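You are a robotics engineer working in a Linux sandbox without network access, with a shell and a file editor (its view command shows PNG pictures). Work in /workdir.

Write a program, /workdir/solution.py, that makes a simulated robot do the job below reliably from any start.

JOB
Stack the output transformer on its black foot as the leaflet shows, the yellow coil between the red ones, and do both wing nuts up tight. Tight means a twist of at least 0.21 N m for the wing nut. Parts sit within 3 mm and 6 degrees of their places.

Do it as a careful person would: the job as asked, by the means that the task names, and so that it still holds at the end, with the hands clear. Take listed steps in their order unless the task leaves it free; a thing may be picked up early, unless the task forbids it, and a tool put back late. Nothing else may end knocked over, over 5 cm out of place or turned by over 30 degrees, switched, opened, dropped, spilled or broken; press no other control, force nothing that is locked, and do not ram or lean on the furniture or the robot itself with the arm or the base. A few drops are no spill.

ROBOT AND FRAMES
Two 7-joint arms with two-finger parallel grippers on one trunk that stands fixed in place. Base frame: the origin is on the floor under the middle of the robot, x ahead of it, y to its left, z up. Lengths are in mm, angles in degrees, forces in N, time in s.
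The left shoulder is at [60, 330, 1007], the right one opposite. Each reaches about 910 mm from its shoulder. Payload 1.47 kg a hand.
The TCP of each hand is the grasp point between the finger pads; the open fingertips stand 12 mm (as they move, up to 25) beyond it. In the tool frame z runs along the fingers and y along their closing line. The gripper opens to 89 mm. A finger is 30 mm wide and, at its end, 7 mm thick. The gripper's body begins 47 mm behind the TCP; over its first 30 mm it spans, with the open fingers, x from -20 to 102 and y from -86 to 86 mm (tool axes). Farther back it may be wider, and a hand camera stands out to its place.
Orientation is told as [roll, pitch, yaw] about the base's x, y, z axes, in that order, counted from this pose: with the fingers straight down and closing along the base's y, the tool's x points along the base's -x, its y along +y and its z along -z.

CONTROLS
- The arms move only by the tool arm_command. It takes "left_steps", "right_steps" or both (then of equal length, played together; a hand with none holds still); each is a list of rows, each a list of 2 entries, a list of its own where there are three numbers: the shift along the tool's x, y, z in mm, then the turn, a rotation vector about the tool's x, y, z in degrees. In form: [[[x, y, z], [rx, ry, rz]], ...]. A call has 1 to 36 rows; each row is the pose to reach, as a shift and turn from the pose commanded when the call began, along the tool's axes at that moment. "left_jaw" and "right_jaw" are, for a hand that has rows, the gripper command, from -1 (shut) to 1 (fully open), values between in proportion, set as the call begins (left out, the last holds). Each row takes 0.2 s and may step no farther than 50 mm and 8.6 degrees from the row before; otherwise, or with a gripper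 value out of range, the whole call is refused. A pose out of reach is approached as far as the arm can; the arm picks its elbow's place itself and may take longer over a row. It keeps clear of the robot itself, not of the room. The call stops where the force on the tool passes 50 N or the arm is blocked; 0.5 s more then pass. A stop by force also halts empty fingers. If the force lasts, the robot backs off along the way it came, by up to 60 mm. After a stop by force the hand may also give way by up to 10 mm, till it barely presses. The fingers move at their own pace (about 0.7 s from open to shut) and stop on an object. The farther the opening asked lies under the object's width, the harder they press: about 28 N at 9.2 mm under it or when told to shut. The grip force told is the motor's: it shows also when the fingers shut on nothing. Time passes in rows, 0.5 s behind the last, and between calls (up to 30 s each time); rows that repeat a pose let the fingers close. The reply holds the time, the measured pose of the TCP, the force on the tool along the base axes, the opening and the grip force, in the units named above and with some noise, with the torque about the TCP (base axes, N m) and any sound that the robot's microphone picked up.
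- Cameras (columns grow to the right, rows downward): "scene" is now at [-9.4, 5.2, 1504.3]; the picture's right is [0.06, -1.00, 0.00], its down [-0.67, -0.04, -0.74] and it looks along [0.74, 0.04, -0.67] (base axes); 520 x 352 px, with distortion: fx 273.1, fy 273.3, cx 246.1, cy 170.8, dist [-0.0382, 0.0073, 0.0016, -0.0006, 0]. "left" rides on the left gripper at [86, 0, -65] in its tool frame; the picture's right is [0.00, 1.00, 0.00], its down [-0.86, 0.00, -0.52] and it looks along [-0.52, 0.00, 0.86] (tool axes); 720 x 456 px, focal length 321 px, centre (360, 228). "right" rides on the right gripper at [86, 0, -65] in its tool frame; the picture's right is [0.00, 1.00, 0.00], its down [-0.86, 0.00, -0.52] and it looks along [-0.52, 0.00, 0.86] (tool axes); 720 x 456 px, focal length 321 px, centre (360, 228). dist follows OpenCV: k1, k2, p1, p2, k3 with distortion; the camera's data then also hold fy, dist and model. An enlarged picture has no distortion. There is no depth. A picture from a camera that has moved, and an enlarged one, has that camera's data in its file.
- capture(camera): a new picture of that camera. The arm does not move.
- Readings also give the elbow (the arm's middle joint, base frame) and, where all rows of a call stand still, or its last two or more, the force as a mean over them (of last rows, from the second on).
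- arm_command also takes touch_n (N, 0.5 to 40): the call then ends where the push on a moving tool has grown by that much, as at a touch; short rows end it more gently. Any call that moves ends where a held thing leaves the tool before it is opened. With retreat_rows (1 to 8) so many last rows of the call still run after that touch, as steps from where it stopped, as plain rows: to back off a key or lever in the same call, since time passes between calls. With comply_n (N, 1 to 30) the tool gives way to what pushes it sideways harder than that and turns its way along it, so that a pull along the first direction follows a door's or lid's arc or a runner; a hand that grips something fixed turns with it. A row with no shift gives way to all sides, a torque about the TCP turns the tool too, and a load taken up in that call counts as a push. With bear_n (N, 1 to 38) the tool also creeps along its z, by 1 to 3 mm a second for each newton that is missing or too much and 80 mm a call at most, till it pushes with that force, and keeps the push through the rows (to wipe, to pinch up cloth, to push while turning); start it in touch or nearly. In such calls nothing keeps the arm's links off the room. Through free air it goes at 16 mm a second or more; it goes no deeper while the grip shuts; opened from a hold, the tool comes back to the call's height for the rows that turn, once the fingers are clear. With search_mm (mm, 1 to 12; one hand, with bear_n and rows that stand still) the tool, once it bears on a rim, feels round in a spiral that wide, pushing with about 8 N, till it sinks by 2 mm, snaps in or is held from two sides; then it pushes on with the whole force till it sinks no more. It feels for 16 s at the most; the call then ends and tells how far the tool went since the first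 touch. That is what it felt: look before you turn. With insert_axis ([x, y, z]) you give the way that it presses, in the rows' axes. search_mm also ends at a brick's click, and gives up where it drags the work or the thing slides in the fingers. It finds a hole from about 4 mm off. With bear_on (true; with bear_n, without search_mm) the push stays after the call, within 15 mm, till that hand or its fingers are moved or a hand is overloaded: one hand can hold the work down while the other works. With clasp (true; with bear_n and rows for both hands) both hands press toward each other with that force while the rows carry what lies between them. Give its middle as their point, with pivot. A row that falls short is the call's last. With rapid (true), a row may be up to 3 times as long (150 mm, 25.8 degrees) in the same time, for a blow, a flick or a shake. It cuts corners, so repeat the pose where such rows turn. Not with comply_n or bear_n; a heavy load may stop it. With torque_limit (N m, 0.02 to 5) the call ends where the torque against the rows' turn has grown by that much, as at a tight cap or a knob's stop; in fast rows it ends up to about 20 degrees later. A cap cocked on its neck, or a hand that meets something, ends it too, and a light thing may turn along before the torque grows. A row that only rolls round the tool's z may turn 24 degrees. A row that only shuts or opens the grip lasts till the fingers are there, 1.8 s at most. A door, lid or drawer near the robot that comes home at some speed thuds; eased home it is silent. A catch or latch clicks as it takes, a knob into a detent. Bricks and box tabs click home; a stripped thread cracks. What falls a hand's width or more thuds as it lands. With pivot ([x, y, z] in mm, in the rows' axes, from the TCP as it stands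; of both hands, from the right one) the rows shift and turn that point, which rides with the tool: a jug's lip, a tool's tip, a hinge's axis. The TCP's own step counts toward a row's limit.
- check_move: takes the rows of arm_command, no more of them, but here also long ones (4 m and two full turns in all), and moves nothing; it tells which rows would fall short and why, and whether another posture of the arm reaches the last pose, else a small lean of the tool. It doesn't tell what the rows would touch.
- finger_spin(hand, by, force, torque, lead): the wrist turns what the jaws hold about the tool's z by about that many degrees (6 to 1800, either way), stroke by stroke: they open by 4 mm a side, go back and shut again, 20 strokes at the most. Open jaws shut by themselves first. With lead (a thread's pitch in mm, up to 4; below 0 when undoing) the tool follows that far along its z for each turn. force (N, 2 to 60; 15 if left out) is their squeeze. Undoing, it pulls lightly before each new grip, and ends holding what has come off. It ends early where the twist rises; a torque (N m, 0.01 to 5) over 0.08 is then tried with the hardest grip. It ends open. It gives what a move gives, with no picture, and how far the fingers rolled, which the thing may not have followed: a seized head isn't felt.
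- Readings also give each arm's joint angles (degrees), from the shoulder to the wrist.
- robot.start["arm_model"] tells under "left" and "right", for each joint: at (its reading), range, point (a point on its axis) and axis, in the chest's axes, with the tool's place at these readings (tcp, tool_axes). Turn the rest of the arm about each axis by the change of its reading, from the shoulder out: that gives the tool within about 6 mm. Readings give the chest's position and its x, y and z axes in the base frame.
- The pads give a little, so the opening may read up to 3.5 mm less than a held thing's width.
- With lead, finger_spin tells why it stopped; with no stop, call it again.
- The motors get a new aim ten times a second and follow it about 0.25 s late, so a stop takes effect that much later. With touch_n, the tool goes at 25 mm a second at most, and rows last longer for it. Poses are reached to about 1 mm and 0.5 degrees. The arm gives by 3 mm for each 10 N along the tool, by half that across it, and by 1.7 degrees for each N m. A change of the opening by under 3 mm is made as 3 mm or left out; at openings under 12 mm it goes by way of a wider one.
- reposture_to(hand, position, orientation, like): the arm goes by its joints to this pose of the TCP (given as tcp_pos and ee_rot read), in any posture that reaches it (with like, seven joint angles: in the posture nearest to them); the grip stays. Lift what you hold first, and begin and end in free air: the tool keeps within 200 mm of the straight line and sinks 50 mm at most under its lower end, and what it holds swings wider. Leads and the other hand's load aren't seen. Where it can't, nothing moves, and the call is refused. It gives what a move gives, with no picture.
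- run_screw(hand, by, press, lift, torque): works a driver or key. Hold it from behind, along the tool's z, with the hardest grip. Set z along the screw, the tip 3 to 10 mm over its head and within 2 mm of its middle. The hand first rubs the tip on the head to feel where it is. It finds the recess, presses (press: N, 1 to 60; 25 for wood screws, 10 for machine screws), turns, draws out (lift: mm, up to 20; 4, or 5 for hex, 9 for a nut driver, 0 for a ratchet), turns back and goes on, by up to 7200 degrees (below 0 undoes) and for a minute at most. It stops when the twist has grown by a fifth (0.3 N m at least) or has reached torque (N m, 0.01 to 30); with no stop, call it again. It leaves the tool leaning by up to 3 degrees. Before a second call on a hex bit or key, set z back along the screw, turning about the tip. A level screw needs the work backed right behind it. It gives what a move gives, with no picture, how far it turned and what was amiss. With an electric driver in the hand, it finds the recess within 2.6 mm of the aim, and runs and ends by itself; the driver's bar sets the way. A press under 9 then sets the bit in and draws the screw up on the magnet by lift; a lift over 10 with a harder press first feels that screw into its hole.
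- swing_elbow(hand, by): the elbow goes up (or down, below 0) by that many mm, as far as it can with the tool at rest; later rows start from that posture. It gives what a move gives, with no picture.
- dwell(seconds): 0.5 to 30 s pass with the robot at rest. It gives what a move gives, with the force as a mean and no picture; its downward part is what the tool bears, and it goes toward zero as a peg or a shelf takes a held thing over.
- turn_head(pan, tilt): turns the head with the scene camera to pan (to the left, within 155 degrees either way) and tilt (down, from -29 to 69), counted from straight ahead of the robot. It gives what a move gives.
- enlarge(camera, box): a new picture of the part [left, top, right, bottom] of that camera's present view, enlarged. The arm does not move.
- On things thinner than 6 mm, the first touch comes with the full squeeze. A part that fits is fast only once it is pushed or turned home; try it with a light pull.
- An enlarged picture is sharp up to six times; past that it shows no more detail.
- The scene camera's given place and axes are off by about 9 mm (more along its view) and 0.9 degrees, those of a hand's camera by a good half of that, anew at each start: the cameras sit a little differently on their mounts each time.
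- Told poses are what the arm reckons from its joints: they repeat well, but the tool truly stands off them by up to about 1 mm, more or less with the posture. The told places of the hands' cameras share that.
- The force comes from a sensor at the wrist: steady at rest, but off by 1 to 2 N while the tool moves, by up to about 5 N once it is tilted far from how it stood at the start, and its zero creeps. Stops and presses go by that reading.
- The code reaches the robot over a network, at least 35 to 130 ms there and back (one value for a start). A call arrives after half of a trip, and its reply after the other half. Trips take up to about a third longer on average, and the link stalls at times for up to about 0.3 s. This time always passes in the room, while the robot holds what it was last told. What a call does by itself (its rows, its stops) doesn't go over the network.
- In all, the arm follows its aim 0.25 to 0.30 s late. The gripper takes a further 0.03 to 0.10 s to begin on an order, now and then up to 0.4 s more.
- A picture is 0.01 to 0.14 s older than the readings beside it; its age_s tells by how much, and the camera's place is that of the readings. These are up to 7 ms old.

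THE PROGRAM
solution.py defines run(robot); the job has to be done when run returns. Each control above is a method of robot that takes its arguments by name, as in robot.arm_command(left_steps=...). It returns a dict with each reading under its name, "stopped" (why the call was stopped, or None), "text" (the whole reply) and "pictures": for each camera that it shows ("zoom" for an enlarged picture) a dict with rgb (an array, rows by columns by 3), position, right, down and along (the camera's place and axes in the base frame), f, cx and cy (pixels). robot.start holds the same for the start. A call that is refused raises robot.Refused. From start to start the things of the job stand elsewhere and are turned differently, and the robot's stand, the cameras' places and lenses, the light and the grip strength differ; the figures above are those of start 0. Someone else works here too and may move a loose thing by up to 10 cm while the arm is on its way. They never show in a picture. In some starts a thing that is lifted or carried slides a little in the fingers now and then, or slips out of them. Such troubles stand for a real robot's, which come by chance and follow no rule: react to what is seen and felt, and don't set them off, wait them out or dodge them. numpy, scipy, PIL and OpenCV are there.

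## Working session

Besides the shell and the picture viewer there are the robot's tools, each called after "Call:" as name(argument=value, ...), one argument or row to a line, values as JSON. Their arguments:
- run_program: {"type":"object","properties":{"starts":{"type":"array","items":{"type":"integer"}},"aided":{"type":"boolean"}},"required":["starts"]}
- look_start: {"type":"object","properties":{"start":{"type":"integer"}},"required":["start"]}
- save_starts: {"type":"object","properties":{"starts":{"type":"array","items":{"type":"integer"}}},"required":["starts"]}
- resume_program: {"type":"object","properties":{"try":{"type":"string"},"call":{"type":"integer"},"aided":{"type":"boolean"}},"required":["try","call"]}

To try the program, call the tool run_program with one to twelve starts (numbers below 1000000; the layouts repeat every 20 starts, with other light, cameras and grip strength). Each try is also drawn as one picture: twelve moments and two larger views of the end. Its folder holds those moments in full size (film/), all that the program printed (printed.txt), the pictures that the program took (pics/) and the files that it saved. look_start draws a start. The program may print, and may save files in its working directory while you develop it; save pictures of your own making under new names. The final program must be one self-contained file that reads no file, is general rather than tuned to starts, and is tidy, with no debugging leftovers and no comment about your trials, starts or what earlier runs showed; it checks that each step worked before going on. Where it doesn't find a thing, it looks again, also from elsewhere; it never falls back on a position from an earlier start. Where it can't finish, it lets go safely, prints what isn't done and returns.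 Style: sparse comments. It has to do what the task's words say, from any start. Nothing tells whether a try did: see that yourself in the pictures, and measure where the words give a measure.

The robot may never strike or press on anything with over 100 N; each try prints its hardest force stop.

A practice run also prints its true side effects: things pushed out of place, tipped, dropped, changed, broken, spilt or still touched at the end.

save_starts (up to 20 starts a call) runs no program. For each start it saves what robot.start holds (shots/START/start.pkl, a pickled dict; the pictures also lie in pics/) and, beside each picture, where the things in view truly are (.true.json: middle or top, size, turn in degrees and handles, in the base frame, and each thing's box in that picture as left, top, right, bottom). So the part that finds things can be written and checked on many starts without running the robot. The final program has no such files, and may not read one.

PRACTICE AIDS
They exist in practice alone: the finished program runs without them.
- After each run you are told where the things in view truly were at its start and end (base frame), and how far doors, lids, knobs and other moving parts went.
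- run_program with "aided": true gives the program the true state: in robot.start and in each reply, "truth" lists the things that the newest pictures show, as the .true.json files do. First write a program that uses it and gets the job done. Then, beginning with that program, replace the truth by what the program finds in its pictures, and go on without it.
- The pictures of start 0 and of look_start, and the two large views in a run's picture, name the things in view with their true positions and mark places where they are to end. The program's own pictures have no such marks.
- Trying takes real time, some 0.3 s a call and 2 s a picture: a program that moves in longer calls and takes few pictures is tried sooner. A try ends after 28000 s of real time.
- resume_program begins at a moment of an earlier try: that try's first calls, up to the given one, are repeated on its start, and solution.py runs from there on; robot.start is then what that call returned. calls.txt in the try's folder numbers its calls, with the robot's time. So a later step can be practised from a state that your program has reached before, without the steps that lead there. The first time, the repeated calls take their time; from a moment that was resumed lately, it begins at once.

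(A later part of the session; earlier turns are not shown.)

```bash
cd /workdir && cat src/4_hand.py src/5_bench.py
```

```text
# ---------------------------------------------------------------- the arms

DOWN = np.diag([-1.0, 1.0, -1.0])
OPEN = 89.0
UNSURE = np.array([0.7, 0.25]) ** 2


def attitude(yaw, lean=0.0):
    """Fingers down; a lean raises the camera's side."""
    return turn([0, 0, yaw]) @ turn([0, lean, 0]) @ DOWN


def lean_of(tool):
    return 180 - tilt_of(tool)


def raised(T, by):
    return pose(by * UP) @ T


def at_height(T, z):
    return raised(T, z - T[2, 3])


def backed(T, by):
    """Raised as steeply as the plane of the pads allows."""
    y = T[:3, 1]
    return pose(by * unit(UP - y[2] * y)) @ T


class Hand:
    def __init__(self, robot, side):
        start = robot.start
        self.robot, self.side, self.sign = robot, side, 1 if side == 'left' else -1
        joint = np.array(start['arm_model'][side]['point'][0])
        self.shoulder = np.array(start['chest position']) + joint @ np.array(start['chest axes'])
        self.lens = Body(None, np.eye(4))
        self.reply, self.bias, self.offsets = start, np.zeros(3), []
        self.aim, self.doubt, self.finger_sights = self.tool, UNSURE, []

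    def read(self, name):
        return np.array(self.reply[f'{self.side}_{name}'])

    @property
    def tool(self):
        R = Rotation.from_euler('xyz', self.read('ee_rot'), degrees=True).as_matrix() @ DOWN
        return pose(self.read('tcp_pos') + self.bias, R)

    @property
    def width(self):
        return float(self.read('gripper_width'))

    @property
    def twist(self):
        return float(self.read('ft_torque')[2])

    def holds(self, across):
        return -4.5 < self.width - across < 2.5

    def wrist(self, T):
        return apply(T, (0, 0, -246.8)) - self.shoulder

    def spare_reach(self, T):
        w = self.wrist(T)
        a = w @ T[:3, 2]
        return 648.8 - np.hypot(a, np.sqrt(w @ w - a * a) - 76)

    def bearing(self, T):
        x, y = T[:2, 3] - self.shoulder[:2]
        return np.degrees(np.arctan2(y, x))

    def roll(self, T):
        """The last joint's angle from the middle of its range, counted like the yaw."""
        return wrap(yaw_of(T) - self.bearing(T) - 180)

    def ease(self, T, spare=6.5):
        """The pose, tipped about the fingertips just enough to lie within reach."""
        for _ in range(6):
            lack = spare - self.spare_reach(T)
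            if lack < 0.05:
                break
            tip = pose(apply(T, (0, 0, 22)))
            T = tip @ pose(R=turn(unit(np.cross(self.wrist(T), UP)) * min(lack / 4.6, 8))) @ inv(tip) @ T
        return T

    def rows(self, poses):
        return {f'{self.side}_steps': [step_of(inv(self.aim) @ T).reshape(2, 3).tolist() for T in poses]}

    def reaches(self, *goals):
        rows = self.path(goals, 50)
        reply = self.robot.check_move(**self.rows(rows[::-(len(rows) // 36 + 1)][::-1]))
        return 'fall short' not in reply['text']

    def send(self, poses, width=None, **options):
        """Plays one row for each pose and gives the reason if the call was stopped."""
        for i in range(0, len(poses), 36):
            batch = poses[i:i + 36]
            call = self.rows(batch)
            if width is not None:
                call[f'{self.side}_jaw'] = float(np.clip(2 * width / OPEN - 1, -1, 1))
            self.reply = self.robot.arm_command(**call, **options)
            self.doubt = self.doubt + ((0.004 * norm((batch[-1] - self.aim)[:3, 3])) ** 2 + 0.005, 0.0005)
            self.aim = batch[-1]
            if self.reply['stopped'] or 'bear_n' in options or 'measured one' in self.reply['text']:
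                self.aim, self.doubt = self.tool, UNSURE
            if self.reply['stopped']:
                return self.reply['stopped']
        return None

    def settle(self, noise):
        """Rows count from the commanded pose; readings in free air tell where that lies."""
        gain = self.doubt / (self.doubt + np.square(noise))
        self.aim = self.aim @ step(*np.repeat(gain, 3) * step_of(inv(self.aim) @ self.tool))
        self.doubt = self.doubt * (1 - gain)

    def path(self, goals, pace):
        """Rows through the goals, rolling the way that the wrist allows."""
        rows, a = [self.aim], self.aim
        for b in goals:
            by = self.roll(b) - self.roll(a) + self.bearing(b) - self.bearing(a)
            rest = turn_of(inv(a) @ step(rz=-by) @ b)
            n = int(max(norm(b[:3, 3] - a[:3, 3]) / pace, abs(by) / 8, norm(rest) / 8) * 6) + 1
            fine = [self.ease(pose(a[:3, 3] + s * (b[:3, 3] - a[:3, 3]),
                                   turn([0, 0, s * by]) @ a[:3, :3] @ turn(s * rest)))
                    for s in np.arange(1, n + 1) / n]
            for T, following in zip(fine, fine[1:]):
                d = step_of(inv(rows[-1]) @ following)
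                if norm(d[:3]) > pace or norm(d[3:]) > 8.3:
                    rows.append(T)
            rows.append(fine[-1])
            a = b
        return rows[1:]

    def go(self, *goals, width=None, pace=45.0, exact=False):
        """A move through free air. An exact one ends with a step that clears the motors' dead band."""
        if exact:
            before = backed(goals[-1], 2.5) @ step(rz=1.2)
            goals = (*goals[:-1], before, before, goals[-1])
        rows = self.path(goals, pace)
        why = self.send(rows + rows[-1:], width)
        if why:
            raise Trouble(why)
        if exact and (abs(step_of(inv(rows[-1]) @ self.tool)) > 4).any():
            raise Trouble(f'the {self.side} arm fell short')
        self.settle((0.35, 0.12) if exact else (0.8, 0.3))

    def lower(self, goal, slow, touch=5.0, way=raised):
        """Down to the goal, slowly where slow(distance left) says so; tells if it touched."""
        left, rows = norm((self.aim - goal)[:3, 3]), []
        while left > 0:
            left -= 1.3 if slow(left) else 4.0
            rows.append(self.ease(way(goal, max(left, 0))))
        return self.send(rows or [self.ease(goal)], touch_n=touch)

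    def jaws(self, width):
        self.send([self.aim], width)

    def reposture(self, T):
        rpy = Rotation.from_matrix(T[:3, :3] @ DOWN).as_euler('xyz', degrees=True)
        like = [-self.sign * self.bearing(T), 25, 0, 75, 0, 70, self.sign * self.roll(T)]
        self.reply = self.robot.reposture_to(hand=self.side, position=T[:3, 3].tolist(),
                                             orientation=rpy.tolist(), like=[float(q) for q in like])
        self.aim, self.doubt = self.tool, UNSURE
        if self.reply['stopped']:
            raise Trouble(self.reply['stopped'])

    def shoot(self, box=None):
        if box is None:
            picture = self.robot.capture(camera=self.side)['pictures'][self.side]
        else:
            picture = self.robot.enlarge(camera=self.side, box=[int(round(v)) for v in box])['pictures']['zoom']
        view = View(picture, self.lens, self.width)
        self.offsets.append(view.tool[:3, 3] - self.read('tcp_pos'))
        shift = np.median(self.offsets[-15:], axis=0) - self.bias
        self.bias, self.aim = self.bias + shift, pose(shift) @ self.aim
        return view

    def zoom(self, points):
        """A close-up of the points."""
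        Q = apply(inv(self.tool @ MOUNT @ self.lens.T), points)
        uv = np.clip((360, 228) + 321 * Q[:, :2] / np.maximum(Q[:, 2:], 10), 0, (720, 456))
        full = np.array([720, 456])
        half = full / 2 * np.clip((np.ptp(uv, axis=0) / full).max(), 1 / 6, 0.98)
        middle = np.clip((uv.min(0) + uv.max(0)) / 2, half, full - half)
        return self.shoot([*middle - half, *middle + half])

    def calibrate(self):
        views = [self.shoot(box) for box in ((100, 250, 310, 383), (410, 250, 620, 383))]
        for view in views:
            view.fingers = []
        fingers = Body(finger_edges(), views[0].tool)
        if calibrate(views, fingers) > 0.8:
            self.finger_sights = [(view, fingers) for view in views]
        return bool(self.finger_sights)


# ---------------------------------------------------------------- the bench

class Part(Body):
    """While in a hand, held is its pose in the tool's frame and across its width between the pads."""

    def __init__(self, kind, T, share=0.0):
        super().__init__(kind.shape, T)
        self.kind, self.share = kind, share
        self.held = self.across = self.place = None
        self.inspected = False

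    @property
    def middle(self):
        return apply(self.T, (0, 0, self.kind.height / 2))

    def corners(self, margin):
        P = self.shape.marks[:, :3]
        return apply(self.T, list(product(*zip(P.min(0) - margin, P.max(0) + margin))))


class Place:
    """Where a part goes: x and z in its host's frame, and over what depth it is guided there."""

    def __init__(self, kind, x, z, depth=None, host=FOOT):
        self.kind, self.x, self.z, self.host = kind, x, z, host
        self.over_studs = depth is None
        self.depth = STUD_TOP - z if self.over_studs else depth


BAR_Z = POCKET_Z + CORE.height
CHANNEL_Z = BAR_Z + BAR.height + 2.5 - CHANNEL.height
COLLAR_Z = CHANNEL_Z + CHANNEL.height
STRIP_Z = COLLAR_Z + COLLAR.height
NUT_Z = STRIP_Z + STRIP.height + 0.2
THREAD_Z = STUD_TOP - 9.0
PITCH, WINGS_FREE, TIGHT = 1.0, 40.0, 0.36
LEAFLET = [
    Place(CORE, 0, POCKET_Z, 10.7 - POCKET_Z),
    *[Place(kind, 0, 12.7 + 12.1 * i, 38.1 - 12.1 * i, CORE) for i, kind in enumerate((RED, YELLOW, RED))],
    Place(BAR, 0, BAR_Z, 0),
    Place(CHANNEL, 0, CHANNEL_Z),
    *[Place(COLLAR, x, COLLAR_Z) for x in (STUD_X, -STUD_X)],
    Place(STRIP, 0, STRIP_Z),
    *[Place(NUT, x, THREAD_Z) for x in (STUD_X, -STUD_X)],
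]
LOOSE = (CORE, RED, YELLOW, BAR, CHANNEL, COLLAR, STRIP, NUT)
SURE = 0.55
LANE = 112.0


class Bench:
    """What is known of the board and the things on it, and how the hands look for more."""

    def __init__(self, robot):
        self.robot = robot
        self.hands = [Hand(robot, side) for side in ('left', 'right')]
        self.board = self.active = self.measured_by = None
        self.stack, self.loose, self.rests = [], [], []

    @property
    def foot(self):
        return self.stack[0]

    @property
    def floor(self):
        return self.board[2, 3]

    @property
    def things(self):
        return self.stack + self.loose

    def host(self, place):
        return next(p for p in self.stack if p.kind is place.host)

    def seat(self, place):
        return self.host(place).T @ step(place.x, 0, place.z)

    def sits(self, part, place, within):
        off = apply(inv(self.seat(place)), part.T[:3, 3])
        off[2] = max(off[2], 0) if part.kind is NUT else off[2]
        askew = abs(wrap(yaw_of(part.T) - yaw_of(self.foot.T), 180)) * (not part.kind.small)
        return norm(off) < within and max(askew, tilt_of(part.T) / (1 + part.kind.small)) < 4

    def ground(self, point):
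        """The height of what lies under a point: the board, or the table round it."""
        return self.floor - BOARD_THICK * (abs(apply(inv(self.board), point)[:2]) > BOARD_HALF).any()

    # ---- getting about

    def nearest(self, point):
        return min(self.hands, key=lambda hand: norm(hand.shoulder - point))

    def lookout(self, hand, along=0.0, ahead=0.0):
        T = self.board @ step(hand.sign * (200 + along), 25 - ahead, 240)
        return pose(T[:3, 3], attitude(yaw_of(self.board) + 90, 22))

    def overhead(self, hand, point, roll, height):
        T = step(*point[:2], max(self.floor + STUD_TOP + 35, point[2] + height))
        return pose(T[:3, 3], attitude(hand.bearing(T) + 180 + roll))

    def park(self, hand):
        T = self.board @ step(hand.sign * 320, 120, 230)
        self.cross(hand, pose(T[:3, 3], attitude(hand.bearing(T) + 180 + hand.roll(hand.aim) / 2)))

    def cross(self, hand, goal, width=OPEN):
        """Takes an empty hand over the studs to the goal, with the other one out of its way."""
        if hand is not self.active:
            other, = [h for h in self.hands if h is not hand]
            if abs(apply(inv(self.board), other.aim[:3, 3])[0]) < 300:
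                self.active = other
                self.park(other)
            self.active = hand
        high = self.floor + STUD_TOP + 50
        over = [at_height(T, high) for T in (hand.aim, goal) if T[2, 3] < high]
        if hand.aim[2, 3] < high and hand.width < width - 3:
            hand.go(over.pop(0))
        hand.go(*over, goal, width=width)

    # ---- the first look round

    def prepare(self):
        for hand in self.hands:
            ready = hand.shoulder + (460, -80 * hand.sign, np.clip(hand.aim[2, 3] - hand.shoulder[2], 15, 95))
            way = np.linspace(hand.aim[:3, 3], ready, int(norm(ready - hand.aim[:3, 3]) / 45) + 2)
            hand.send([pose(p, hand.aim[:3, :3]) for p in way[1:]], OPEN)
        whole, self.board = find_board(self.robot.start['pictures']['scene'])
        for pan, tilt in ((0, 45), (25, 40), (-25, 40), (0, 30), (0, 58)):
            if whole < 0.93:
                self.robot.turn_head(pan=pan, tilt=tilt)
                seen = find_board(self.robot.capture(camera='scene')['pictures']['scene'])
                whole, self.board = max((whole, self.board), seen, key=lambda s: s[0])
        if self.board is None:
            raise Trouble('the board was not found')
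        for hand in self.hands:
            hand.reposture(hand.ease(self.lookout(hand)))
            self.survey(hand)

    def survey(self, hand):
        for along, ahead in ((0, 0), (-60, 40), (40, -30), (-100, -30), (-20, 80)):
            hand.go(self.lookout(hand, along, ahead))
            if hand.finger_sights or hand.calibrate():
                view = hand.shoot()
                if self.stack or self.find_foot(hand, view):
                    for kind in LOOSE:
                        self.gather(view, kind)
                    return
        raise Trouble('the foot was not found')

    def find_foot(self, hand, view):
        board = fit_board(view, self.board)
        for _, T in [] if board is None else spot(view, FOOT, board, 2):
            foot = Part(FOOT, T)
            fit_standing(view, FOOT, foot, (), 12, 3)
            if fit_standing(hand.zoom(foot.corners(5)), FOOT, foot, (), 6, 6) > 0.45:
                foot.T = facing(foot.T, yaw_of(board), 180)
                self.stack, self.board = [foot], at_height(board, foot.T[2, 3])
                return True
        return False

    def gather(self, view, kind):
        """Notes the upright loose parts of a kind that a picture shows."""
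        for likeness, T in spot(view, kind, self.board):
            part = Part(kind, T)
            share = fit_standing(view, kind, part, self.stack, 5 if kind.small else 12, 3 * (kind.stand > 0))
            part.share = share + likeness / 2
            rivals = self.rivals(part)
            on_foot = (abs(apply(inv(self.foot.T), part.middle)[:2]) < FOOT.half).all()
            core_top = kind is BAR and any(p.kind is CORE for p in rivals)
            if share > SURE and not on_foot and not core_top and all(p.share < part.share for p in rivals):
                self.note(part)

    def rivals(self, part):
        return [p for p in self.loose
                if norm((p.middle - part.middle)[:2]) < 0.8 * (min(p.kind.half) + min(part.kind.half))]

    def note(self, part):
        rivals = self.rivals(part)
        self.loose = [p for p in self.loose if p not in rivals] + [part]
        self.rests.append(part.points)

    # ---- measuring the foot

    def refit_foot(self, sights, sd, priors, others=()):
        foot, before = self.foot, self.foot.T
        share = refine(sights, {foot: (level(before), sd), **priors}, self.stack + list(others))
        for part in self.stack[1:]:
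            part.T = foot.T @ inv(before) @ part.T
        return share

    def measure_stack(self, view, others=()):
        return self.refit_foot([(view, self.foot)], [0.5, 0.5, 0.25, 0.01, 0.01, 0.5], {}, others)

    def feel_board(self, hand):
        T = self.foot.T @ step(0, 128, 22 + tip_z(16))
        self.cross(hand, pose(T[:3, 3], attitude(yaw_of(T) + 90)), 16)
        touched = hand.lower(raised(hand.aim, -32), lambda left: left < 19)
        height = hand.tool[2, 3] - tip_z(hand.width) - 0.5
        hand.go(raised(hand.aim, 20))
        return height if touched and height < self.floor + 9 else self.floor

    def take_bearings(self, hand):
        """Each arm errs in its own way, so the one that is to work measures the foot for itself."""
        if hand is self.measured_by:
            return
        foot, views = Part(FOOT, at_height(self.foot.T, self.feel_board(hand))), []
        for y, height, yaw, lean in ((60, 110, 90, 15), (20, 50, 90 + 50 * hand.sign, 0)):
            self.cross(hand, pose(apply(foot.T, (0, y, STUD_TOP + height)), attitude(yaw_of(foot.T) + yaw, lean)))
            views.append(hand.zoom(foot.corners(10)))
        snap(views, foot, self.stack[1:], lattice(spread(8, 1), spread(8, 1), rz=spread(1, 1)), 1.0)
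        for part in self.stack[::-1]:
            part.T = foot.T @ inv(self.foot.T) @ part.T
        sights = [(view, self.foot) for view in views]
        self.refit_foot(sights + hand.finger_sights, [2, 2, 0.7, 0.01, 0.01, 2], {hand.lens: LENS_PRIOR})
        if self.refit_foot(sights, [0.1, 0.1, 0.1, 0.01, 0.01, 0.1], {}) < 0.25:
            if len(self.stack) == 1:
                self.cross(hand, self.lookout(hand))
                self.find_foot(hand, hand.shoot())
            raise Trouble('the foot is not where it was')
        rise = self.foot.T[2, 3] - self.floor
        self.board, self.measured_by = raised(self.board, rise), hand
        for part in self.loose:
            part.T = raised(part.T, rise)

    # ---- looking for a part

    def inspect(self, kind, point):
        """Looks from three sides; gives the part that lies near the point in any attitude, if one does."""
        hand, views = self.nearest(point), []
        self.take_bearings(hand)
        box = point + np.array(list(product((-1, 1), repeat=3))) * (22 + 0.7 * kind.half[0]) * (1, 1, 0.3)
        for roll in (-75, 0, 75)[::1 if hand.roll(hand.aim) < 0 else -1]:
            self.cross(hand, self.overhead(hand, point, roll, 75))
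            views.append(hand.zoom(box))
        for share, T in fit_lying(views, kind, point, self.stack):
            part = Part(kind, T, share + 1)
            alike = [p for p in self.stack if np.allclose(p.kind.half, kind.half, atol=1)]
            stacked = any(norm(p.middle - part.middle) < 7 for p in alike)
            if share > 0.5 and not stacked and part.points[:, 2].min() > self.ground(part.middle) - 4:
                part.inspected = True
                self.note(part)
                return part
        return None

    def search(self, kind, stations, near):
        """Inspects what has the kind's colour, the likeliest first, from one station after another."""
        seen = [p.middle for p in self.loose if p.kind is kind]
        for hand, station in stations:
            self.cross(hand, station)
            options = []
            for likeness, T in spot(hand.shoot(), kind, self.board):
                point = np.r_[T[:2, 3], self.floor + kind.stand / 2 + min(kind.height, 36) / 2]
                explained = any(norm((p.middle - point)[:2]) < 0.6 * p.kind.half[0] + 8 for p in self.things)
                options.append((norm((point - near)[:2]) / 400 + 0.4 * explained - likeness, point))
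            for _, point in sorted(options, key=lambda o: o[0])[:3]:
                if all(norm((point - p)[:2]) > 12 for p in seen):
                    seen.append(point)
                    part = self.inspect(kind, point)
                    if part:
                        return part
        return None

    def find(self, place, near):
        """A part for the place: the one last seen near a point, else a known one, else any."""
        kind, part = place.kind, None
        if near is not None:
            seat = apply(self.seat(place), (0, 0, kind.height / 2))
            if norm((near - seat)[:2]) < 45:
                for point in seat, seat + UP * place.depth, np.r_[self.foot.T[:2, 3], seat[2]]:
                    part = part or self.inspect(kind, point)
            hand = self.nearest(near)
            part = part or self.search(kind, [(hand, self.overhead(hand, near, 0, 150))], near)
        part = part or max((p for p in self.loose if p.kind is kind), key=lambda p: p.share, default=None)
        near = self.foot.middle if near is None else near
        hands = sorted(self.hands, key=lambda hand: hand is not self.nearest(near))
        shifts = (0, 0), (90, -70), (-90, 70), (90, 70), (-160, -70)
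        return part or self.search(kind, [(h, self.lookout(h, *s)) for s in shifts for h in hands], near)
```

```bash
cd /workdir && cat src/6_job.py; cat dev.py mk.sh
```

```text
# ---------------------------------------------------------------- the job

class Job(Bench):
    def __init__(self, robot):
        super().__init__(robot)
        self.mishaps = (Trouble, robot.Refused)
        self.part = None

    # ---- gripping

    def obstacles(self, part):
        """Points on the stack, and on the other loose parts."""
        rivals = self.rivals(part)
        others = [p.points for p in self.loose if p not in rivals]
        return np.vstack([p.points for p in self.stack]), np.vstack(others + [np.zeros(3)])

    def grip(self, part, yaw, lean):
        """The tool's pose for taking an upright part, turned by yaw from the part's own frame."""
        kind, T = part.kind, level(part.T)
        low = max(kind.low, min(self.floor - T[2, 3], 0) + 1.2) + 12 * np.sin(np.radians(abs(lean)))
        middle = (max(low, 0) + kind.height) / 2
        R = attitude(yaw, lean)
        return T @ pose(middle * UP - R[:, 2] * (tip_z(kind.width) - (middle - low) / -R[2, 2]), R)

    def plan(self, part, place):
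        """The hand, grip and turn at the seat that serve with the least lean, if any do."""
        kind, options = part.kind, []
        turns = range(0, 360, kind.symmetry), range(0, 360, 30 if kind.small else 180)
        for hand, yaw, seat_yaw in product(self.hands, *turns):
            for lean in range(0, 22):
                take = self.grip(part, yaw, lean)
                put = self.seat(place) @ step(rz=seat_yaw - yaw) @ inv(level(part.T)) @ take
                if hand.spare_reach(raised(put, place.depth + 10)) >= 8:
                    tipped = norm(turn_of(inv(take) @ hand.ease(raised(take, 8))))
                    rolls = abs(hand.roll(take)), abs(hand.roll(put))
                    if tipped < 3.5 and max(rolls) < 160:
                        options.append((lean + tipped + sum(rolls) / 100, take, hand, yaw, lean, seat_yaw))
                    break
        stack, loose = self.obstacles(part)
        for _, take, *plan in sorted(options, key=lambda o: o[0]):
            low, above = Body(gripper_bulk(kind.width + 14), take), Body(gripper_bulk(OPEN), raised(take, 30))
            if not (low.contains(stack, 3) or above.contains(stack, 3) or low.contains(loose, 0)):
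                return plan
        return None

    def headroom(self, part, take, width):
        """How far back from a grip the fingers stand clear over the part."""
        rise = part.points[:, 2].max() + 4 - Body(finger_bulk(width), take).bottom
        return rise / (backed(take, 1) - take)[2, 3]

    def pinch(self, hand, part, take, across, room, overlap):
        """Comes down round a part and shuts; a touch on the way may leave the grip shallower."""
        width = min(across + room, OPEN)
        hand.go(backed(take, self.headroom(part, take, width)), width=width, exact=True)
        if hand.lower(take, lambda left: left < 4, 6, backed):
            if norm((hand.tool - take)[:3, 3]) > max(overlap - 3, 2):
                return False
            hand.go(backed(hand.aim, 0.8 + tip_z(across) - tip_z(width)))
        hand.jaws(0)
        if not hand.holds(across):
            return False
        self.loose.remove(part)
        part.across, part.held = across, inv(hand.tool) @ part.T
        part.held[1, 3] -= apply(inv(hand.tool), part.middle)[1]
        return True

    def take(self, hand, part, yaw, lean):
        """Looks again from just above and tells if it then got hold of the part."""
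        kind = part.kind
        overlap = kind.height - kind.low
        self.cross(hand, raised(self.grip(part, yaw, lean), overlap + 26))
        for _ in range(3):
            before = part.T
            share = fit_standing(hand.zoom(part.corners(9)), kind, part, self.things, 7, 3 * (kind.stand > 0))
            if share < (SURE if part.inspected else 0.68):
                part.T = before
                raise Trouble(f'the {kind.name} is not where it was')
            part.T = facing(part.T, yaw_of(before), kind.symmetry)
            moved = step_of(inv(before) @ part.T)
            if norm(moved[:3]) < 6 and abs(moved[5]) < 15:
                break
            hand.go(raised(self.grip(part, yaw, lean), overlap + 26))
        if not self.pinch(hand, part, self.grip(part, yaw, lean), kind.width, 14, overlap):
            return False
        part.held = pose(part.held[:3, 3], inv(attitude(0, lean)))
        return True

    # ---- standing up a part that can't be taken to its place as it lies

    def any_grips(self, part):
        """Cost, tool's pose, width and overlap of each grip that fits the part."""
        P, (stack, loose) = part.shape.marks[:, :3], self.obstacles(part)
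        ground = min(self.ground(part.middle), part.points[:, 2].min() + 1)
        shifts = (0, 5, -5) if part.kind.small else (0, 10, -10, 25, -25)
        for axis, sign in product(range(3), (1, -1)):
            across, y = np.ptp(P[:, axis]), sign * part.T[:3, axis]
            if across > OPEN - 8 or abs(y[2]) > 0.75:
                continue
            faces = P[abs(P[:, axis] - P[:, axis].min() - across / 2) > across / 2 - 0.7]
            middle, z = apply(part.T, (faces.min(0) + faces.max(0)) / 2), unit(y[2] * y - UP)
            shut, wide = gripper_bulk(across), gripper_bulk(across + 9)
            for lean, shift in product(range(-45, 66, 5), shifts):
                T = pose(middle, np.c_[np.cross(y, z), y, z]) @ step(ry=lean) @ step(shift)
                Q = apply(inv(T) @ part.T, faces)
                Q = Q[abs(Q[:, 0]) < 13]
                for depth in (9, 6, 4, 2, 0) if len(Q) > 3 else ():
                    take, overlap = T @ step(z=depth - tip_z(across)), depth - Q[:, 2].min()
                    hull = Body(wide, take)
                    clear = min(hull.bottom, Body(shut, take).bottom) > ground + 0.6
                    if clear and overlap > 3 and not hull.contains(stack, 2):
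                        crowded = hull.contains(loose, 0.5)
                        cost = 40 * crowded + 0.4 * abs(shift) + 0.3 * lean_of(take) - 3 * min(overlap, 10)
                        yield cost, take, across, overlap
                        if not crowded:
                            break

    def free_spot(self, part):
        """A place on the board near the part and the robot, clear of all things and their rests."""
        taken = apply(inv(self.board), np.vstack(self.rests + [p.points for p in self.things]))[:, :2]
        studs = apply(inv(self.board) @ self.foot.T, [(-STUD_X, 0, 0), (STUD_X, 0, 0)])[:, :2]
        half = np.array([part.kind.half[0], np.clip(part.kind.half[0], 28, 38)])
        here = apply(inv(self.board), part.middle)[:2]

        def worth(p):
            room = min((abs(taken - p) - half).max(1).min(), norm(studs - p, axis=1).min() - 125, 28)
            return room - 0.04 * norm(p - here) + 0.06 * p[1] - 0.03 * abs(p[0])

        spots = product(*[spread(size - 5, 10) for size in BOARD_HALF - half])
        return apply(self.board, (*max(map(np.array, spots), key=worth), 0))

    def stances(self, part):
        """Cost and pose, on a free spot, of each way to leave a part: upright, nearly so, or as it lay."""
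        kind, tilt, spot = part.kind, tilt_of(part.T), pose(self.free_spot(part))
        axis = unit(np.cross(UP, part.T[2, :3]) + 1e-9)
        steady = 0.65 * np.degrees(np.arctan2(min(kind.half), kind.height / 2))
        for left in [*np.arange(0, min(tilt, steady) + 1e-6, steady / 4), *[tilt] * int(tilt > steady)]:
            for yaw in range(0, 360, 90 if kind.half[0] < 50 else 180):
                tipped = Part(kind, step(rz=yaw_of(self.board) + yaw) @ pose(R=turn(-left * axis)))
                T = spot @ step(*-tipped.middle[:2], -tipped.points[:, 2].min()) @ tipped.T
                yield 0.4 * left if left <= steady else 200 + 60 * T[0, 2], T

    def puts(self, hand, stances, held, across):
        """Cost and tool's pose for each stance that the hand can reach with this hold."""
        hull, tool = gripper_bulk(across + 7), inv(held)
        for cost, T in stances:
            put = T @ tool
            if lean_of(put) < 66:
                drop = max(self.floor + 1.5 - Body(hull, put).bottom, 0)
                if drop < 16 and self.serves(hand, put):
                    yield cost + 2.5 * drop + 0.3 * lean_of(put) + abs(hand.roll(put)) / 30, raised(put, drop)

    def serves(self, hand, T):
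        return abs(hand.roll(T)) < 155 and hand.spare_reach(raised(T, 8)) > 7

    def way_over(self, start, end):
        """Up, across and down, as high as the studs make it necessary."""
        line = apply(inv(self.foot.T), np.linspace(start[:3, 3], end[:3, 3], 20))[:, :2]
        reach = LANE + 2.5 * max(lean_of(start), lean_of(end))
        by_studs = (abs(line) < (STUD_X + reach, reach)).all(1).any()
        high = max(self.floor + (STUD_TOP + 65 if by_studs else 75), start[2, 3])
        return at_height(start, high), at_height(end, high), end

    def put_down(self, hand, part, put):
        hand.go(backed(hand.aim, 6), pace=3)
        hand.go(*self.way_over(hand.aim, raised(put, 16)), pace=25)
        hand.lower(raised(put, -4), lambda left: left < 9, 4)
        part.T, part.held = hand.tool @ part.held, None
        hand.jaws(part.across + 7)
        hand.go(backed(hand.aim, self.headroom(part, hand.aim, hand.width) + 10), pace=15)

    def rearrange(self, part, misses):
        """Takes a part in whatever way it allows, sets it down better and tells if that worked."""
        hand = self.nearest(part.middle)
        self.take_bearings(hand)
        if part.kind is COLLAR:
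            part.T = part.T @ step(rz=np.degrees(np.arctan2(part.T[2, 1], part.T[2, 0])))
        stances, options = list(self.stances(part)), []
        for cost, take, across, overlap in self.any_grips(part):
            if self.serves(hand, take):
                options += [(cost + more + abs(hand.roll(take)) / 30, take, put, across, overlap)
                            for more, put in self.puts(hand, stances, inv(take) @ part.T, across)]
        others, refused = np.vstack(self.obstacles(part)), []
        for _, take, put, across, overlap in sorted(options, key=lambda o: o[0]):
            like = [np.allclose(take[:3, :3], a[:3, :3], atol=0.2) and np.allclose(put[:3, :3], b[:3, :3], atol=0.2)
                    for a, b in refused]
            if any(like) or Body(gripper_bulk(across + 7), put).contains(others, 4):
                continue
            above = backed(take, self.headroom(part, take, across + 9) + 20)
            if len(refused) >= misses and hand.reaches(above, take, *self.way_over(take, put)):
                self.cross(hand, above, min(across + 9, OPEN))
                if not self.pinch(hand, part, take, across, 9, overlap):
                    return False
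                self.put_down(hand, part, put @ inv(take) @ hand.tool)
                return True
            refused.append((take, put))
        raise Trouble(f'the {part.kind.name} lies where it cannot be gripped')

    # ---- placing

    def carry(self, hand, part, hover):
        """Low along the front of the foot, then up and in between or over the studs."""
        start = hand.aim
        low = self.floor + 32 - part.held[2, 3] * start[2, 2]
        x, y, _ = apply(inv(self.foot.T), start[:3, 3])
        if abs(x) < STUD_X + LANE and y < LANE - 10:
            low = max(hover[2, 3], low + STUD_TOP - 20)
        corner = apply(self.foot.T, (x, LANE, 0))
        stage = pose(hover[:3, 3] + LANE * self.foot.T[:3, 1], hover[:3, :3])
        hand.go(raised(start, 6), pace=3)
        hand.go(at_height(start, low), at_height(pose(corner, start[:3, :3]), low),
                at_height(stage, low), stage, hover, pace=32, exact=True)

    def sight_held(self, hand, part, place):
        """Measures the held part and what it goes on in the same picture."""
        part.T, host = hand.tool @ part.held, self.host(place)
        entry = self.seat(place) @ step(z=place.depth - 12)
        view = hand.zoom(np.vstack([part.corners(5), Part(part.kind, entry).corners(3)]))
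        if fit_held(view, part.kind, part, self.stack) < 0.4:
            raise Trouble(f'the {part.kind.name} was not seen in the hand')
        part.held = inv(view.tool) @ part.T
        if host is not self.foot:
            refine([(view, host)], {host: (host.T, [0.5, 0.5, 0.2, 0.1, 0.1, 0.5])}, self.stack + [part])
        elif self.measure_stack(view, [part]) < 0.2 and len(self.stack) == 1:
            self.measured_by = None
            raise Trouble('the foot is not where it was')

    def seated_tool(self, part, place, seat_yaw):
        return self.seat(place) @ step(rz=seat_yaw) @ inv(part.held)

    def insert(self, hand, part, place, seat_yaw):
        kind = part.kind
        gap = place.depth + (14 if kind.small else 9)
        self.carry(hand, part, raised(self.seated_tool(part, place, seat_yaw), gap))
        for attempt in range(4):
            for _ in range(3):
                self.sight_held(hand, part, place)
                goal = self.seated_tool(part, place, seat_yaw)
                if hand.spare_reach(raised(goal, place.depth)) < -8:
                    raise Trouble(f'the {kind.name} has swung in the fingers')
                off = step_of(inv(hand.ease(raised(goal, gap))) @ hand.tool)
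                if norm(off[:3]) < 3 and norm(off[3:]) < 3:
                    break
                hand.go(raised(goal, gap), exact=True)
            hand.go(raised(goal, place.depth + 4), exact=True)
            hand.lower(raised(goal, -3), lambda left: left < 7 or left > place.depth - 1)
            for _ in range(2):
                short = hand.tool[2, 3] - goal[2, 3]
                if 2.5 < short < place.depth + 2 and (place.over_studs or attempt > 0) and hand.holds(kind.width):
                    hand.send([hand.aim] * 5, bear_n=6, search_mm=2, insert_axis=(-hand.aim[2, :3]).tolist())
            short = hand.tool[2, 3] - goal[2, 3]
            if not hand.holds(kind.width):
                raise Trouble(f'the {kind.name} left the fingers')
            if short < 2.5:
                return
            hand.go(raised(hand.aim, gap - short), pace=5)
            hand.go(raised(goal, gap), exact=True)
        raise Trouble(f'the {kind.name} does not go in')

    def release(self, hand, part):
        part.T, part.held = hand.tool @ part.held, None
        hand.jaws(part.kind.width + 10)
        clear = max(part.kind.height - part.kind.low, 0) + 20
        hand.go(at_height(hand.aim, max(hand.aim[2, 3] + clear, self.floor + STUD_TOP + 32)), pace=15)
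        hand.jaws(OPEN)

    def confirm(self, hand, part, place):
        view = hand.zoom(np.vstack([part.corners(8), apply(self.foot.T, [(place.x, 0, STUD_TOP + 5)])]))
        part.T = step(*self.seat(place)[:3, 3], rz=yaw_of(part.T))
        sd = [2, 2, 1, 0.3, 0.3, 0.01 if part.kind is COLLAR else 3]
        share = refine([(view, part)], {part: (part.T, sd)}, self.stack)
        if place.host is FOOT:
            self.measure_stack(view, [part])
        elif share > 0.8:
            core = self.host(place)
            known = at_height(core.T, part.T[2, 3] - place.z)
            refine([(view, core)], {core: (known, [1, 1, 0.05, 0.02, 0.02, 1])}, self.stack + [part])
        if share < 0.5 or not self.sits(part, place, 2.5):
            raise Trouble(f'the {part.kind.name} does not sit in its place')

    def recover(self):
        """Empties the hand that was at work and backs it off; gives where its part was last."""
        hand, part = self.active, self.part
        if part in self.loose:
            self.loose.remove(part)
        if part and part.held is not None:
            part.T = hand.tool @ part.held
            if hand.holds(part.across):
                puts = list(self.puts(hand, self.stances(part), part.held, part.across))
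                as_held = pose(self.free_spot(part) + hand.aim[:3, 3] - part.T[:3, 3], hand.aim[:3, :3])
                self.put_down(hand, part, min(puts, key=lambda o: o[0])[1] if puts else as_held)
            part.held = None
        if hand:
            if hand.read('finger_force') > 5:
                hand.jaws(hand.width + 8)
            hand.go(backed(hand.aim, 25), pace=10)
        return part and part.middle

    def build(self, place, lost=None):
        """Gets one part into its place, whatever happens to it on the way."""
        self.part, awkward, misses = lost, False, 0
        for attempt in range(14):
            try:
                near = self.recover() if attempt or lost else None
                part = self.part = self.find(place, near)
                if part is None:
                    raise Stuck(f'no {place.kind.name} was found')
                if self.sits(part, place, 2.5):
                    self.loose.remove(part)
                else:
                    plan = not awkward and tilt_of(part.T) < 3.5 and self.plan(part, place)
                    if not plan:
                        awkward = False
                        misses += not self.rearrange(part, misses % 4)
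                        continue
                    hand, yaw, lean, seat_yaw = plan
                    self.take_bearings(hand)
                    awkward = not self.take(hand, part, yaw, lean)
                    if awkward:
                        continue
                    self.insert(hand, part, place, seat_yaw)
                    self.release(hand, part)
                    self.confirm(hand, part, place)
                part.place, self.part = place, None
                self.stack.append(part)
                return
            except self.mishaps:
                pass
        raise Stuck(f'the {place.kind.name} could not be placed')

    # ---- the wing nuts

    def nut_grip(self, hand, nut, roll):
        """The tool round a nut's hub, at this roll of the wrist."""
        tips = max(nut.T[2, 3] + 2, self.foot.T[2, 3] + NUT_Z + 3.5)
        T = at_height(self.seat(nut.place), tips + tip_z(NUT.width))
        return hand.ease(pose(T[:3, 3], attitude(hand.bearing(T) + 180)), 7) @ step(rz=-roll)

    def sight_nut(self, hand, nut, middle):
        """Looks how the wings stand; gives how far the nut is from the strip."""
        roll = middle + wrap(hand.roll(nut.T) - middle, 180)
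        self.cross(hand, raised(self.nut_grip(hand, nut, roll), 32))
        view, stud = hand.zoom(nut.corners(9)), self.seat(nut.place)
        nut.T = step(*stud[:2, 3], stud[2, 3] - 3.5, rz=yaw_of(nut.T))
        snap([view], nut, self.stack, lattice(spread(0.6, 0.6), spread(0.6, 0.6), spread(5, 1), rz=spread(90, 5)), 0.7)
        prior = step(*stud[:2, 3], nut.T[2, 3], rz=yaw_of(nut.T))
        if refine([(view, nut)], {nut: (prior, [0.3, 0.3, 2, 0.3, 0.3, 10])}, self.stack) < SURE:
            raise Trouble('a wing nut was not seen on its stud')
        return nut.T[2, 3] - self.foot.T[2, 3] - NUT_Z

    def straddle(self, hand, nut, middle):
        """Sets the fingers beside the wings; gives the wrist's roll."""
        roll = middle + wrap(hand.roll(nut.T) - middle, 180)
        grip = self.nut_grip(hand, nut, roll)
        hand.go(raised(grip, 20), raised(grip, 18), width=WINGS_FREE)
        if hand.lower(grip, lambda left: False, 6):
            raise Trouble('the fingers met something at a wing nut')
        return roll

    def twist(self, hand, nut, by, pace, limit, press=0.0):
        """Grips a nut and turns it on; tells if it was stopped by a twist of that limit."""
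        start = hand.aim
        hand.jaws(0)
        if not hand.holds(NUT.width):
            raise Trouble('a wing nut was not gripped')
        angles = np.linspace(0, by, int(np.ceil(by / pace)) + 1)[1:]
        why = hand.send([start @ step(z=press + PITCH * a / 360, rz=a) for a in angles], torque_limit=limit)
        turned = (yaw_of(start) - yaw_of(hand.tool) + 90) % 360 - 90
        nut.T = step(*nut.T[:2, 3], nut.T[2, 3] - PITCH * turned / 360, rz=yaw_of(hand.tool))
        return bool(why)

    def run_down(self, hand, nut):
        """Half turns, till the nut is a little short of the strip."""
        top = self.seat(nut.place)[2, 3]
        if nut.T[2, 3] > top - 2:
            nut.T = at_height(nut.T, top)
        roll = self.straddle(hand, nut, 20)
        for stroke in range(20):
            stopped = self.twist(hand, nut, roll + 90, 22.5, 0.15, press=1.0 * (stroke < 2))
            hand.jaws(WINGS_FREE)
            if stopped or nut.T[2, 3] - self.foot.T[2, 3] < NUT_Z + 1.0:
                return
            roll = 90
            hand.send([self.nut_grip(hand, nut, r) for r in spread(90, 22.5)])

    def tighten(self, hand, nut):
        """One slow stroke; if the nut stops, small steps till the twist at rest shows it tight."""
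        roll = self.straddle(hand, nut, 70)
        zero, tight = hand.twist, False
        if self.twist(hand, nut, min(roll + 155, 140), 4, 0.25):
            for _ in range(14):
                hand.send([hand.aim @ step(rz=1.2)] * 2)
                tight = hand.twist - zero > TIGHT
                if tight:
                    hand.send([hand.aim @ step(rz=-2)])
                    break
        hand.jaws(WINGS_FREE)
        return tight

    def do_up(self):
        """Turn and turn about, so that the channel comes down level, till both nuts prove tight."""
        nuts, proofs, misses = self.stack[-2:], 0, 0
        hand = self.nearest(self.foot.middle)
        for i in range(40):
            nut = nuts[(i + 1) % 2]
            try:
                self.take_bearings(hand)
                if self.sight_nut(hand, nut, 20 if i < 2 else 70) > 3:
                    self.run_down(hand, nut)
                    proofs = 0
                else:
                    proofs = proofs + 1 if self.tighten(hand, nut) else 0
            except self.mishaps:
                proofs, misses = 0, misses + 1
                hand.jaws(WINGS_FREE)
                hand.go(raised(hand.aim, 25), pace=10)
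                if misses % 2 == 0:
                    self.stack.remove(nut)
                    self.build(nut.place, nut)
                    nuts[(i + 1) % 2] = self.stack[-1]
            if proofs == 3:
                return
        raise Stuck('the wing nuts are not tight')

    # ---- the whole job

    def work(self):
        if not self.stack:
            self.prepare()
        for place in LEAFLET[len(self.stack) - 1:]:
            self.build(place)
        self.do_up()
        self.park(self.active)

    def withdraw(self):
        try:
            self.recover()
            if self.active:
                self.park(self.active)
        except self.mishaps as trouble:
            print('The hand could not be taken clear:', trouble)


def run(robot):
    job = Job(robot)
    try:
        job.work()
    except (Stuck, *job.mishaps) as trouble:
        left = [place.kind.name for place in LEAFLET[max(len(job.stack) - 1, 0):]]
        print(f'Stopped: {trouble}. Not done:', ', '.join(left + ['tightening the wing nuts']))
        job.withdraw()


# ---- DEV TAIL
import pickle, time, os, io, traceback
np.set_printoptions(precision=2, suppress=True, linewidth=220)
LOG = open('log.txt', 'w'); CALLS = [0]; NOW = [0]; PICS = []; QUIET = [0]
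def log(*a): print(CALLS[0], '%.0fs' % NOW[0], *a, file=LOG, flush=True)
def ps(T): return '[%.1f %.1f %.1f y%.1f t%.1f]' % (*T[:3, 3], yaw_of(T), min(tilt_of(T), 180 - tilt_of(T)))
def kname(b): return b.kind.name if hasattr(b, 'kind') else '-'
class Spy:
    def __init__(s, r): s.r = r; s.start = r.start; s.Refused = r.Refused
    def __getattr__(s, n):
        if n in ('r',) or n.startswith('__'): raise AttributeError(n)
        def f(**k):
            try: r = getattr(s.r, n)(**k)
            except s.Refused as e: log('TROUBLE in call REFUSED', n, e); raise
            CALLS[0] += 1; NOW[0] = r.get('time_s', NOW[0])
            if n == 'check_move': log('   check', r['text'][:160])
            if n in ('arm_command', 'reposture_to'):
                side = k.get('hand') or ('left' if 'left_steps' in k else 'right')
                o = {a: (np.round(b, 2).tolist() if not isinstance(b, str) else b) for a, b in k.items() if not a.endswith('steps') and a not in ('hand', 'position', 'orientation', 'like')}
                x = [l for l in r['text'].split('\n') if not l.startswith(('left', 'right', 'chest', 'head', 'time_s'))]
                log('   >', side[0], len(k.get(side + '_steps', [])), o or '', r[side + '_tcp_pos'], r[side + '_ee_rot'], 'F', r[side + '_contact_force'], 'Tz', r[side + '_ft_torque'][2], 'w', r[side + '_gripper_width'], ' '.join(x)[:230])
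            return r
        return f
def keep(v, b, q, others):
    if v.f > 330:
        if not hasattr(v, 'n'): v.n = getattr(v, 'call', CALLS[0]); cv2.imwrite('z%03d.png' % v.n, v.rgb[..., ::-1]); PICS.append((v.n, dict(told=v.told, f=v.f, centre=v.centre, lens=v.lens.T, w=getattr(v, 'w', 89)), []))
        if v.n in [p[0] for p in PICS]: PICS[[p[0] for p in PICS].index(v.n)][2].append((kname(b), b.T.copy(), q, [(kname(o), o.T.copy()) for o in others if o is not b]))
_shoot = Hand.shoot
def shoot(self, box=None):
    v = _shoot(self, box); v.call, v.w = CALLS[0], self.width; return v
Hand.shoot = shoot
_refine = refine
def refine(sights, priors, others=(), reaches=(2, 1.2, 0.7, 0.5)):
    q = _refine(sights, priors, others, reaches); v, b = sights[0]
    if v.f > 330 and not QUIET[0]:
        for w, c in sights:
            if c is b: keep(w, b, q, others)
        log('     fit', kname(b), ps(b.T), '%.2f' % q, 'z%03d' % v.n)
    return q
_lying = fit_lying
def fit_lying(views, kind, middle, others, **k):
    QUIET[0] = 1; F = _lying(views, kind, middle, others, **k); QUIET[0] = 0
    for v in views: keep(v, Part(kind, F[0][1]), F[0][0], others)
    log('     lying', kind.name, middle.round(), ' '.join('%.2f' % q + ps(T) for q, T in [F[0]] + [f for f in F if apart(kind, f[1], F[0][1]) > 4][:1]), [v.call for v in views])
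    return F
SINGLE = {'K' + k.name: k for k in LOOSE + (FOOT,)}; SINGLE.update({'P%d' % i: p for i, p in enumerate(LEAFLET)}); SINGLE.update({'S' + k.name: k.shape for k in LOOSE + (FOOT,)})
CLS = dict(Part=Part, Body=Body, View=View, Hand=Hand, Shape=Shape); SINGLE.update(CLS)
class Pk(pickle.Pickler):
    def persistent_id(s, o): return 'robot' if isinstance(o, Spy) else next((k for k, v in SINGLE.items() if v is o), None)
class Un(pickle.Unpickler):
    def persistent_load(s, k): return SINGLE[k]
def save_state(self):
    for h in self.hands:
        for v, _ in h.finger_sights: v.blurred = {}
    st = {k: v for k, v in self.__dict__.items() if k != 'mishaps'}; rs = [h.reply for h in self.hands]
    for h in self.hands: h.reply = {k: v for k, v in h.reply.items() if k != 'pictures'}
    with open('state%03d.pkl' % CALLS[0], 'wb') as f: Pk(f).dump(st)
def wrapm(name):
    f = getattr(Job, name)
    def g(self, *a, **k):
        if name in ('build', 'do_up'): save_state(self)
        if name == 'build': log('BUILD', len(self.stack) - 1, a[0].kind.name, '' if len(self.stack) > 1 else ' '.join(p.kind.name[:3] + '%.2f' % p.share for p in self.loose))
        if name == 'do_up': log('BUILD 11 up')
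        if name == 'pinch': log('  pinch', ps(a[2]), np.array(a[3:]))
        if name == 'put_down': log('  NOTE PUT'); log('  put', ps(a[2]), ps(a[2] @ a[1].held))
        try: r = f(self, *a, **k)
        except Trouble as t:
            if not hasattr(t, 'told'): t.told = 1; log('TROUBLE in', name, t)
            raise
        if name == 'plan': log('  plan', r and (r[0].side, r[1:]))
        if name == 'pinch' and not r: log('  NOTE MISS')
        if name == 'inspect': log('  NOTE', 'I(%s)' % (r and '%.2f,%.0f' % (r.share - 1, tilt_of(r.T))))
        if name == 'feel_board': log('  felt %.1f' % r)
        if name == 'sight_held': log('  held', step_of(inv(pose(R=DOWN)) @ a[1].held))
        if name == 'tighten': log('  NOTE', 'T' if r else 't')
        if name == 'run_down': log('  NOTE R')
        if name == 'confirm': log('  seat off', step_of(inv(self.seat(a[2])) @ a[1].T))
        return r
    setattr(Job, name, g)
for n in 'build plan take insert confirm sight_held tighten run_down find recover pinch put_down rearrange inspect feel_board do_up sight_nut take_bearings release'.split(): wrapm(n)
_run = run; _init = Job.__init__
def run(robot):
    robot = Spy(robot)
    if STATE:
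        SINGLE['robot'] = robot; st = Un(io.BytesIO(STATE)).load(); CALLS[0] = FROM; del SINGLE['robot']
        def init(self, r): self.__dict__.update(st); self.mishaps = (Trouble, r.Refused)
        Job.__init__ = init
    try: _run(robot)
    except Exception: log(traceback.format_exc()); print(traceback.format_exc()[-500:])
    pickle.dump(PICS, open('fits.pkl', 'wb'))
#!/bin/bash
# ./mk.sh final | ./mk.sh [runs/xxx/stateNNN.pkl] ; optional patch.py appended in dev builds
cd /workdir
if [ "$1" = final ]; then cat src/*.py > solution.py; exit; fi
cat src/*.py > solution.py
[ -f patch.py ] && cat patch.py >> solution.py
cat dev.py >> solution.py
if [ -n "$1" ]; then python3 -c "
import sys,re
print('STATE =',repr(open('$1','rb').read())); print('FROM =',int(re.findall(r'state(\d+)','$1')[0]))" >> solution.py; else echo "STATE = None" >> solution.py; fi
```

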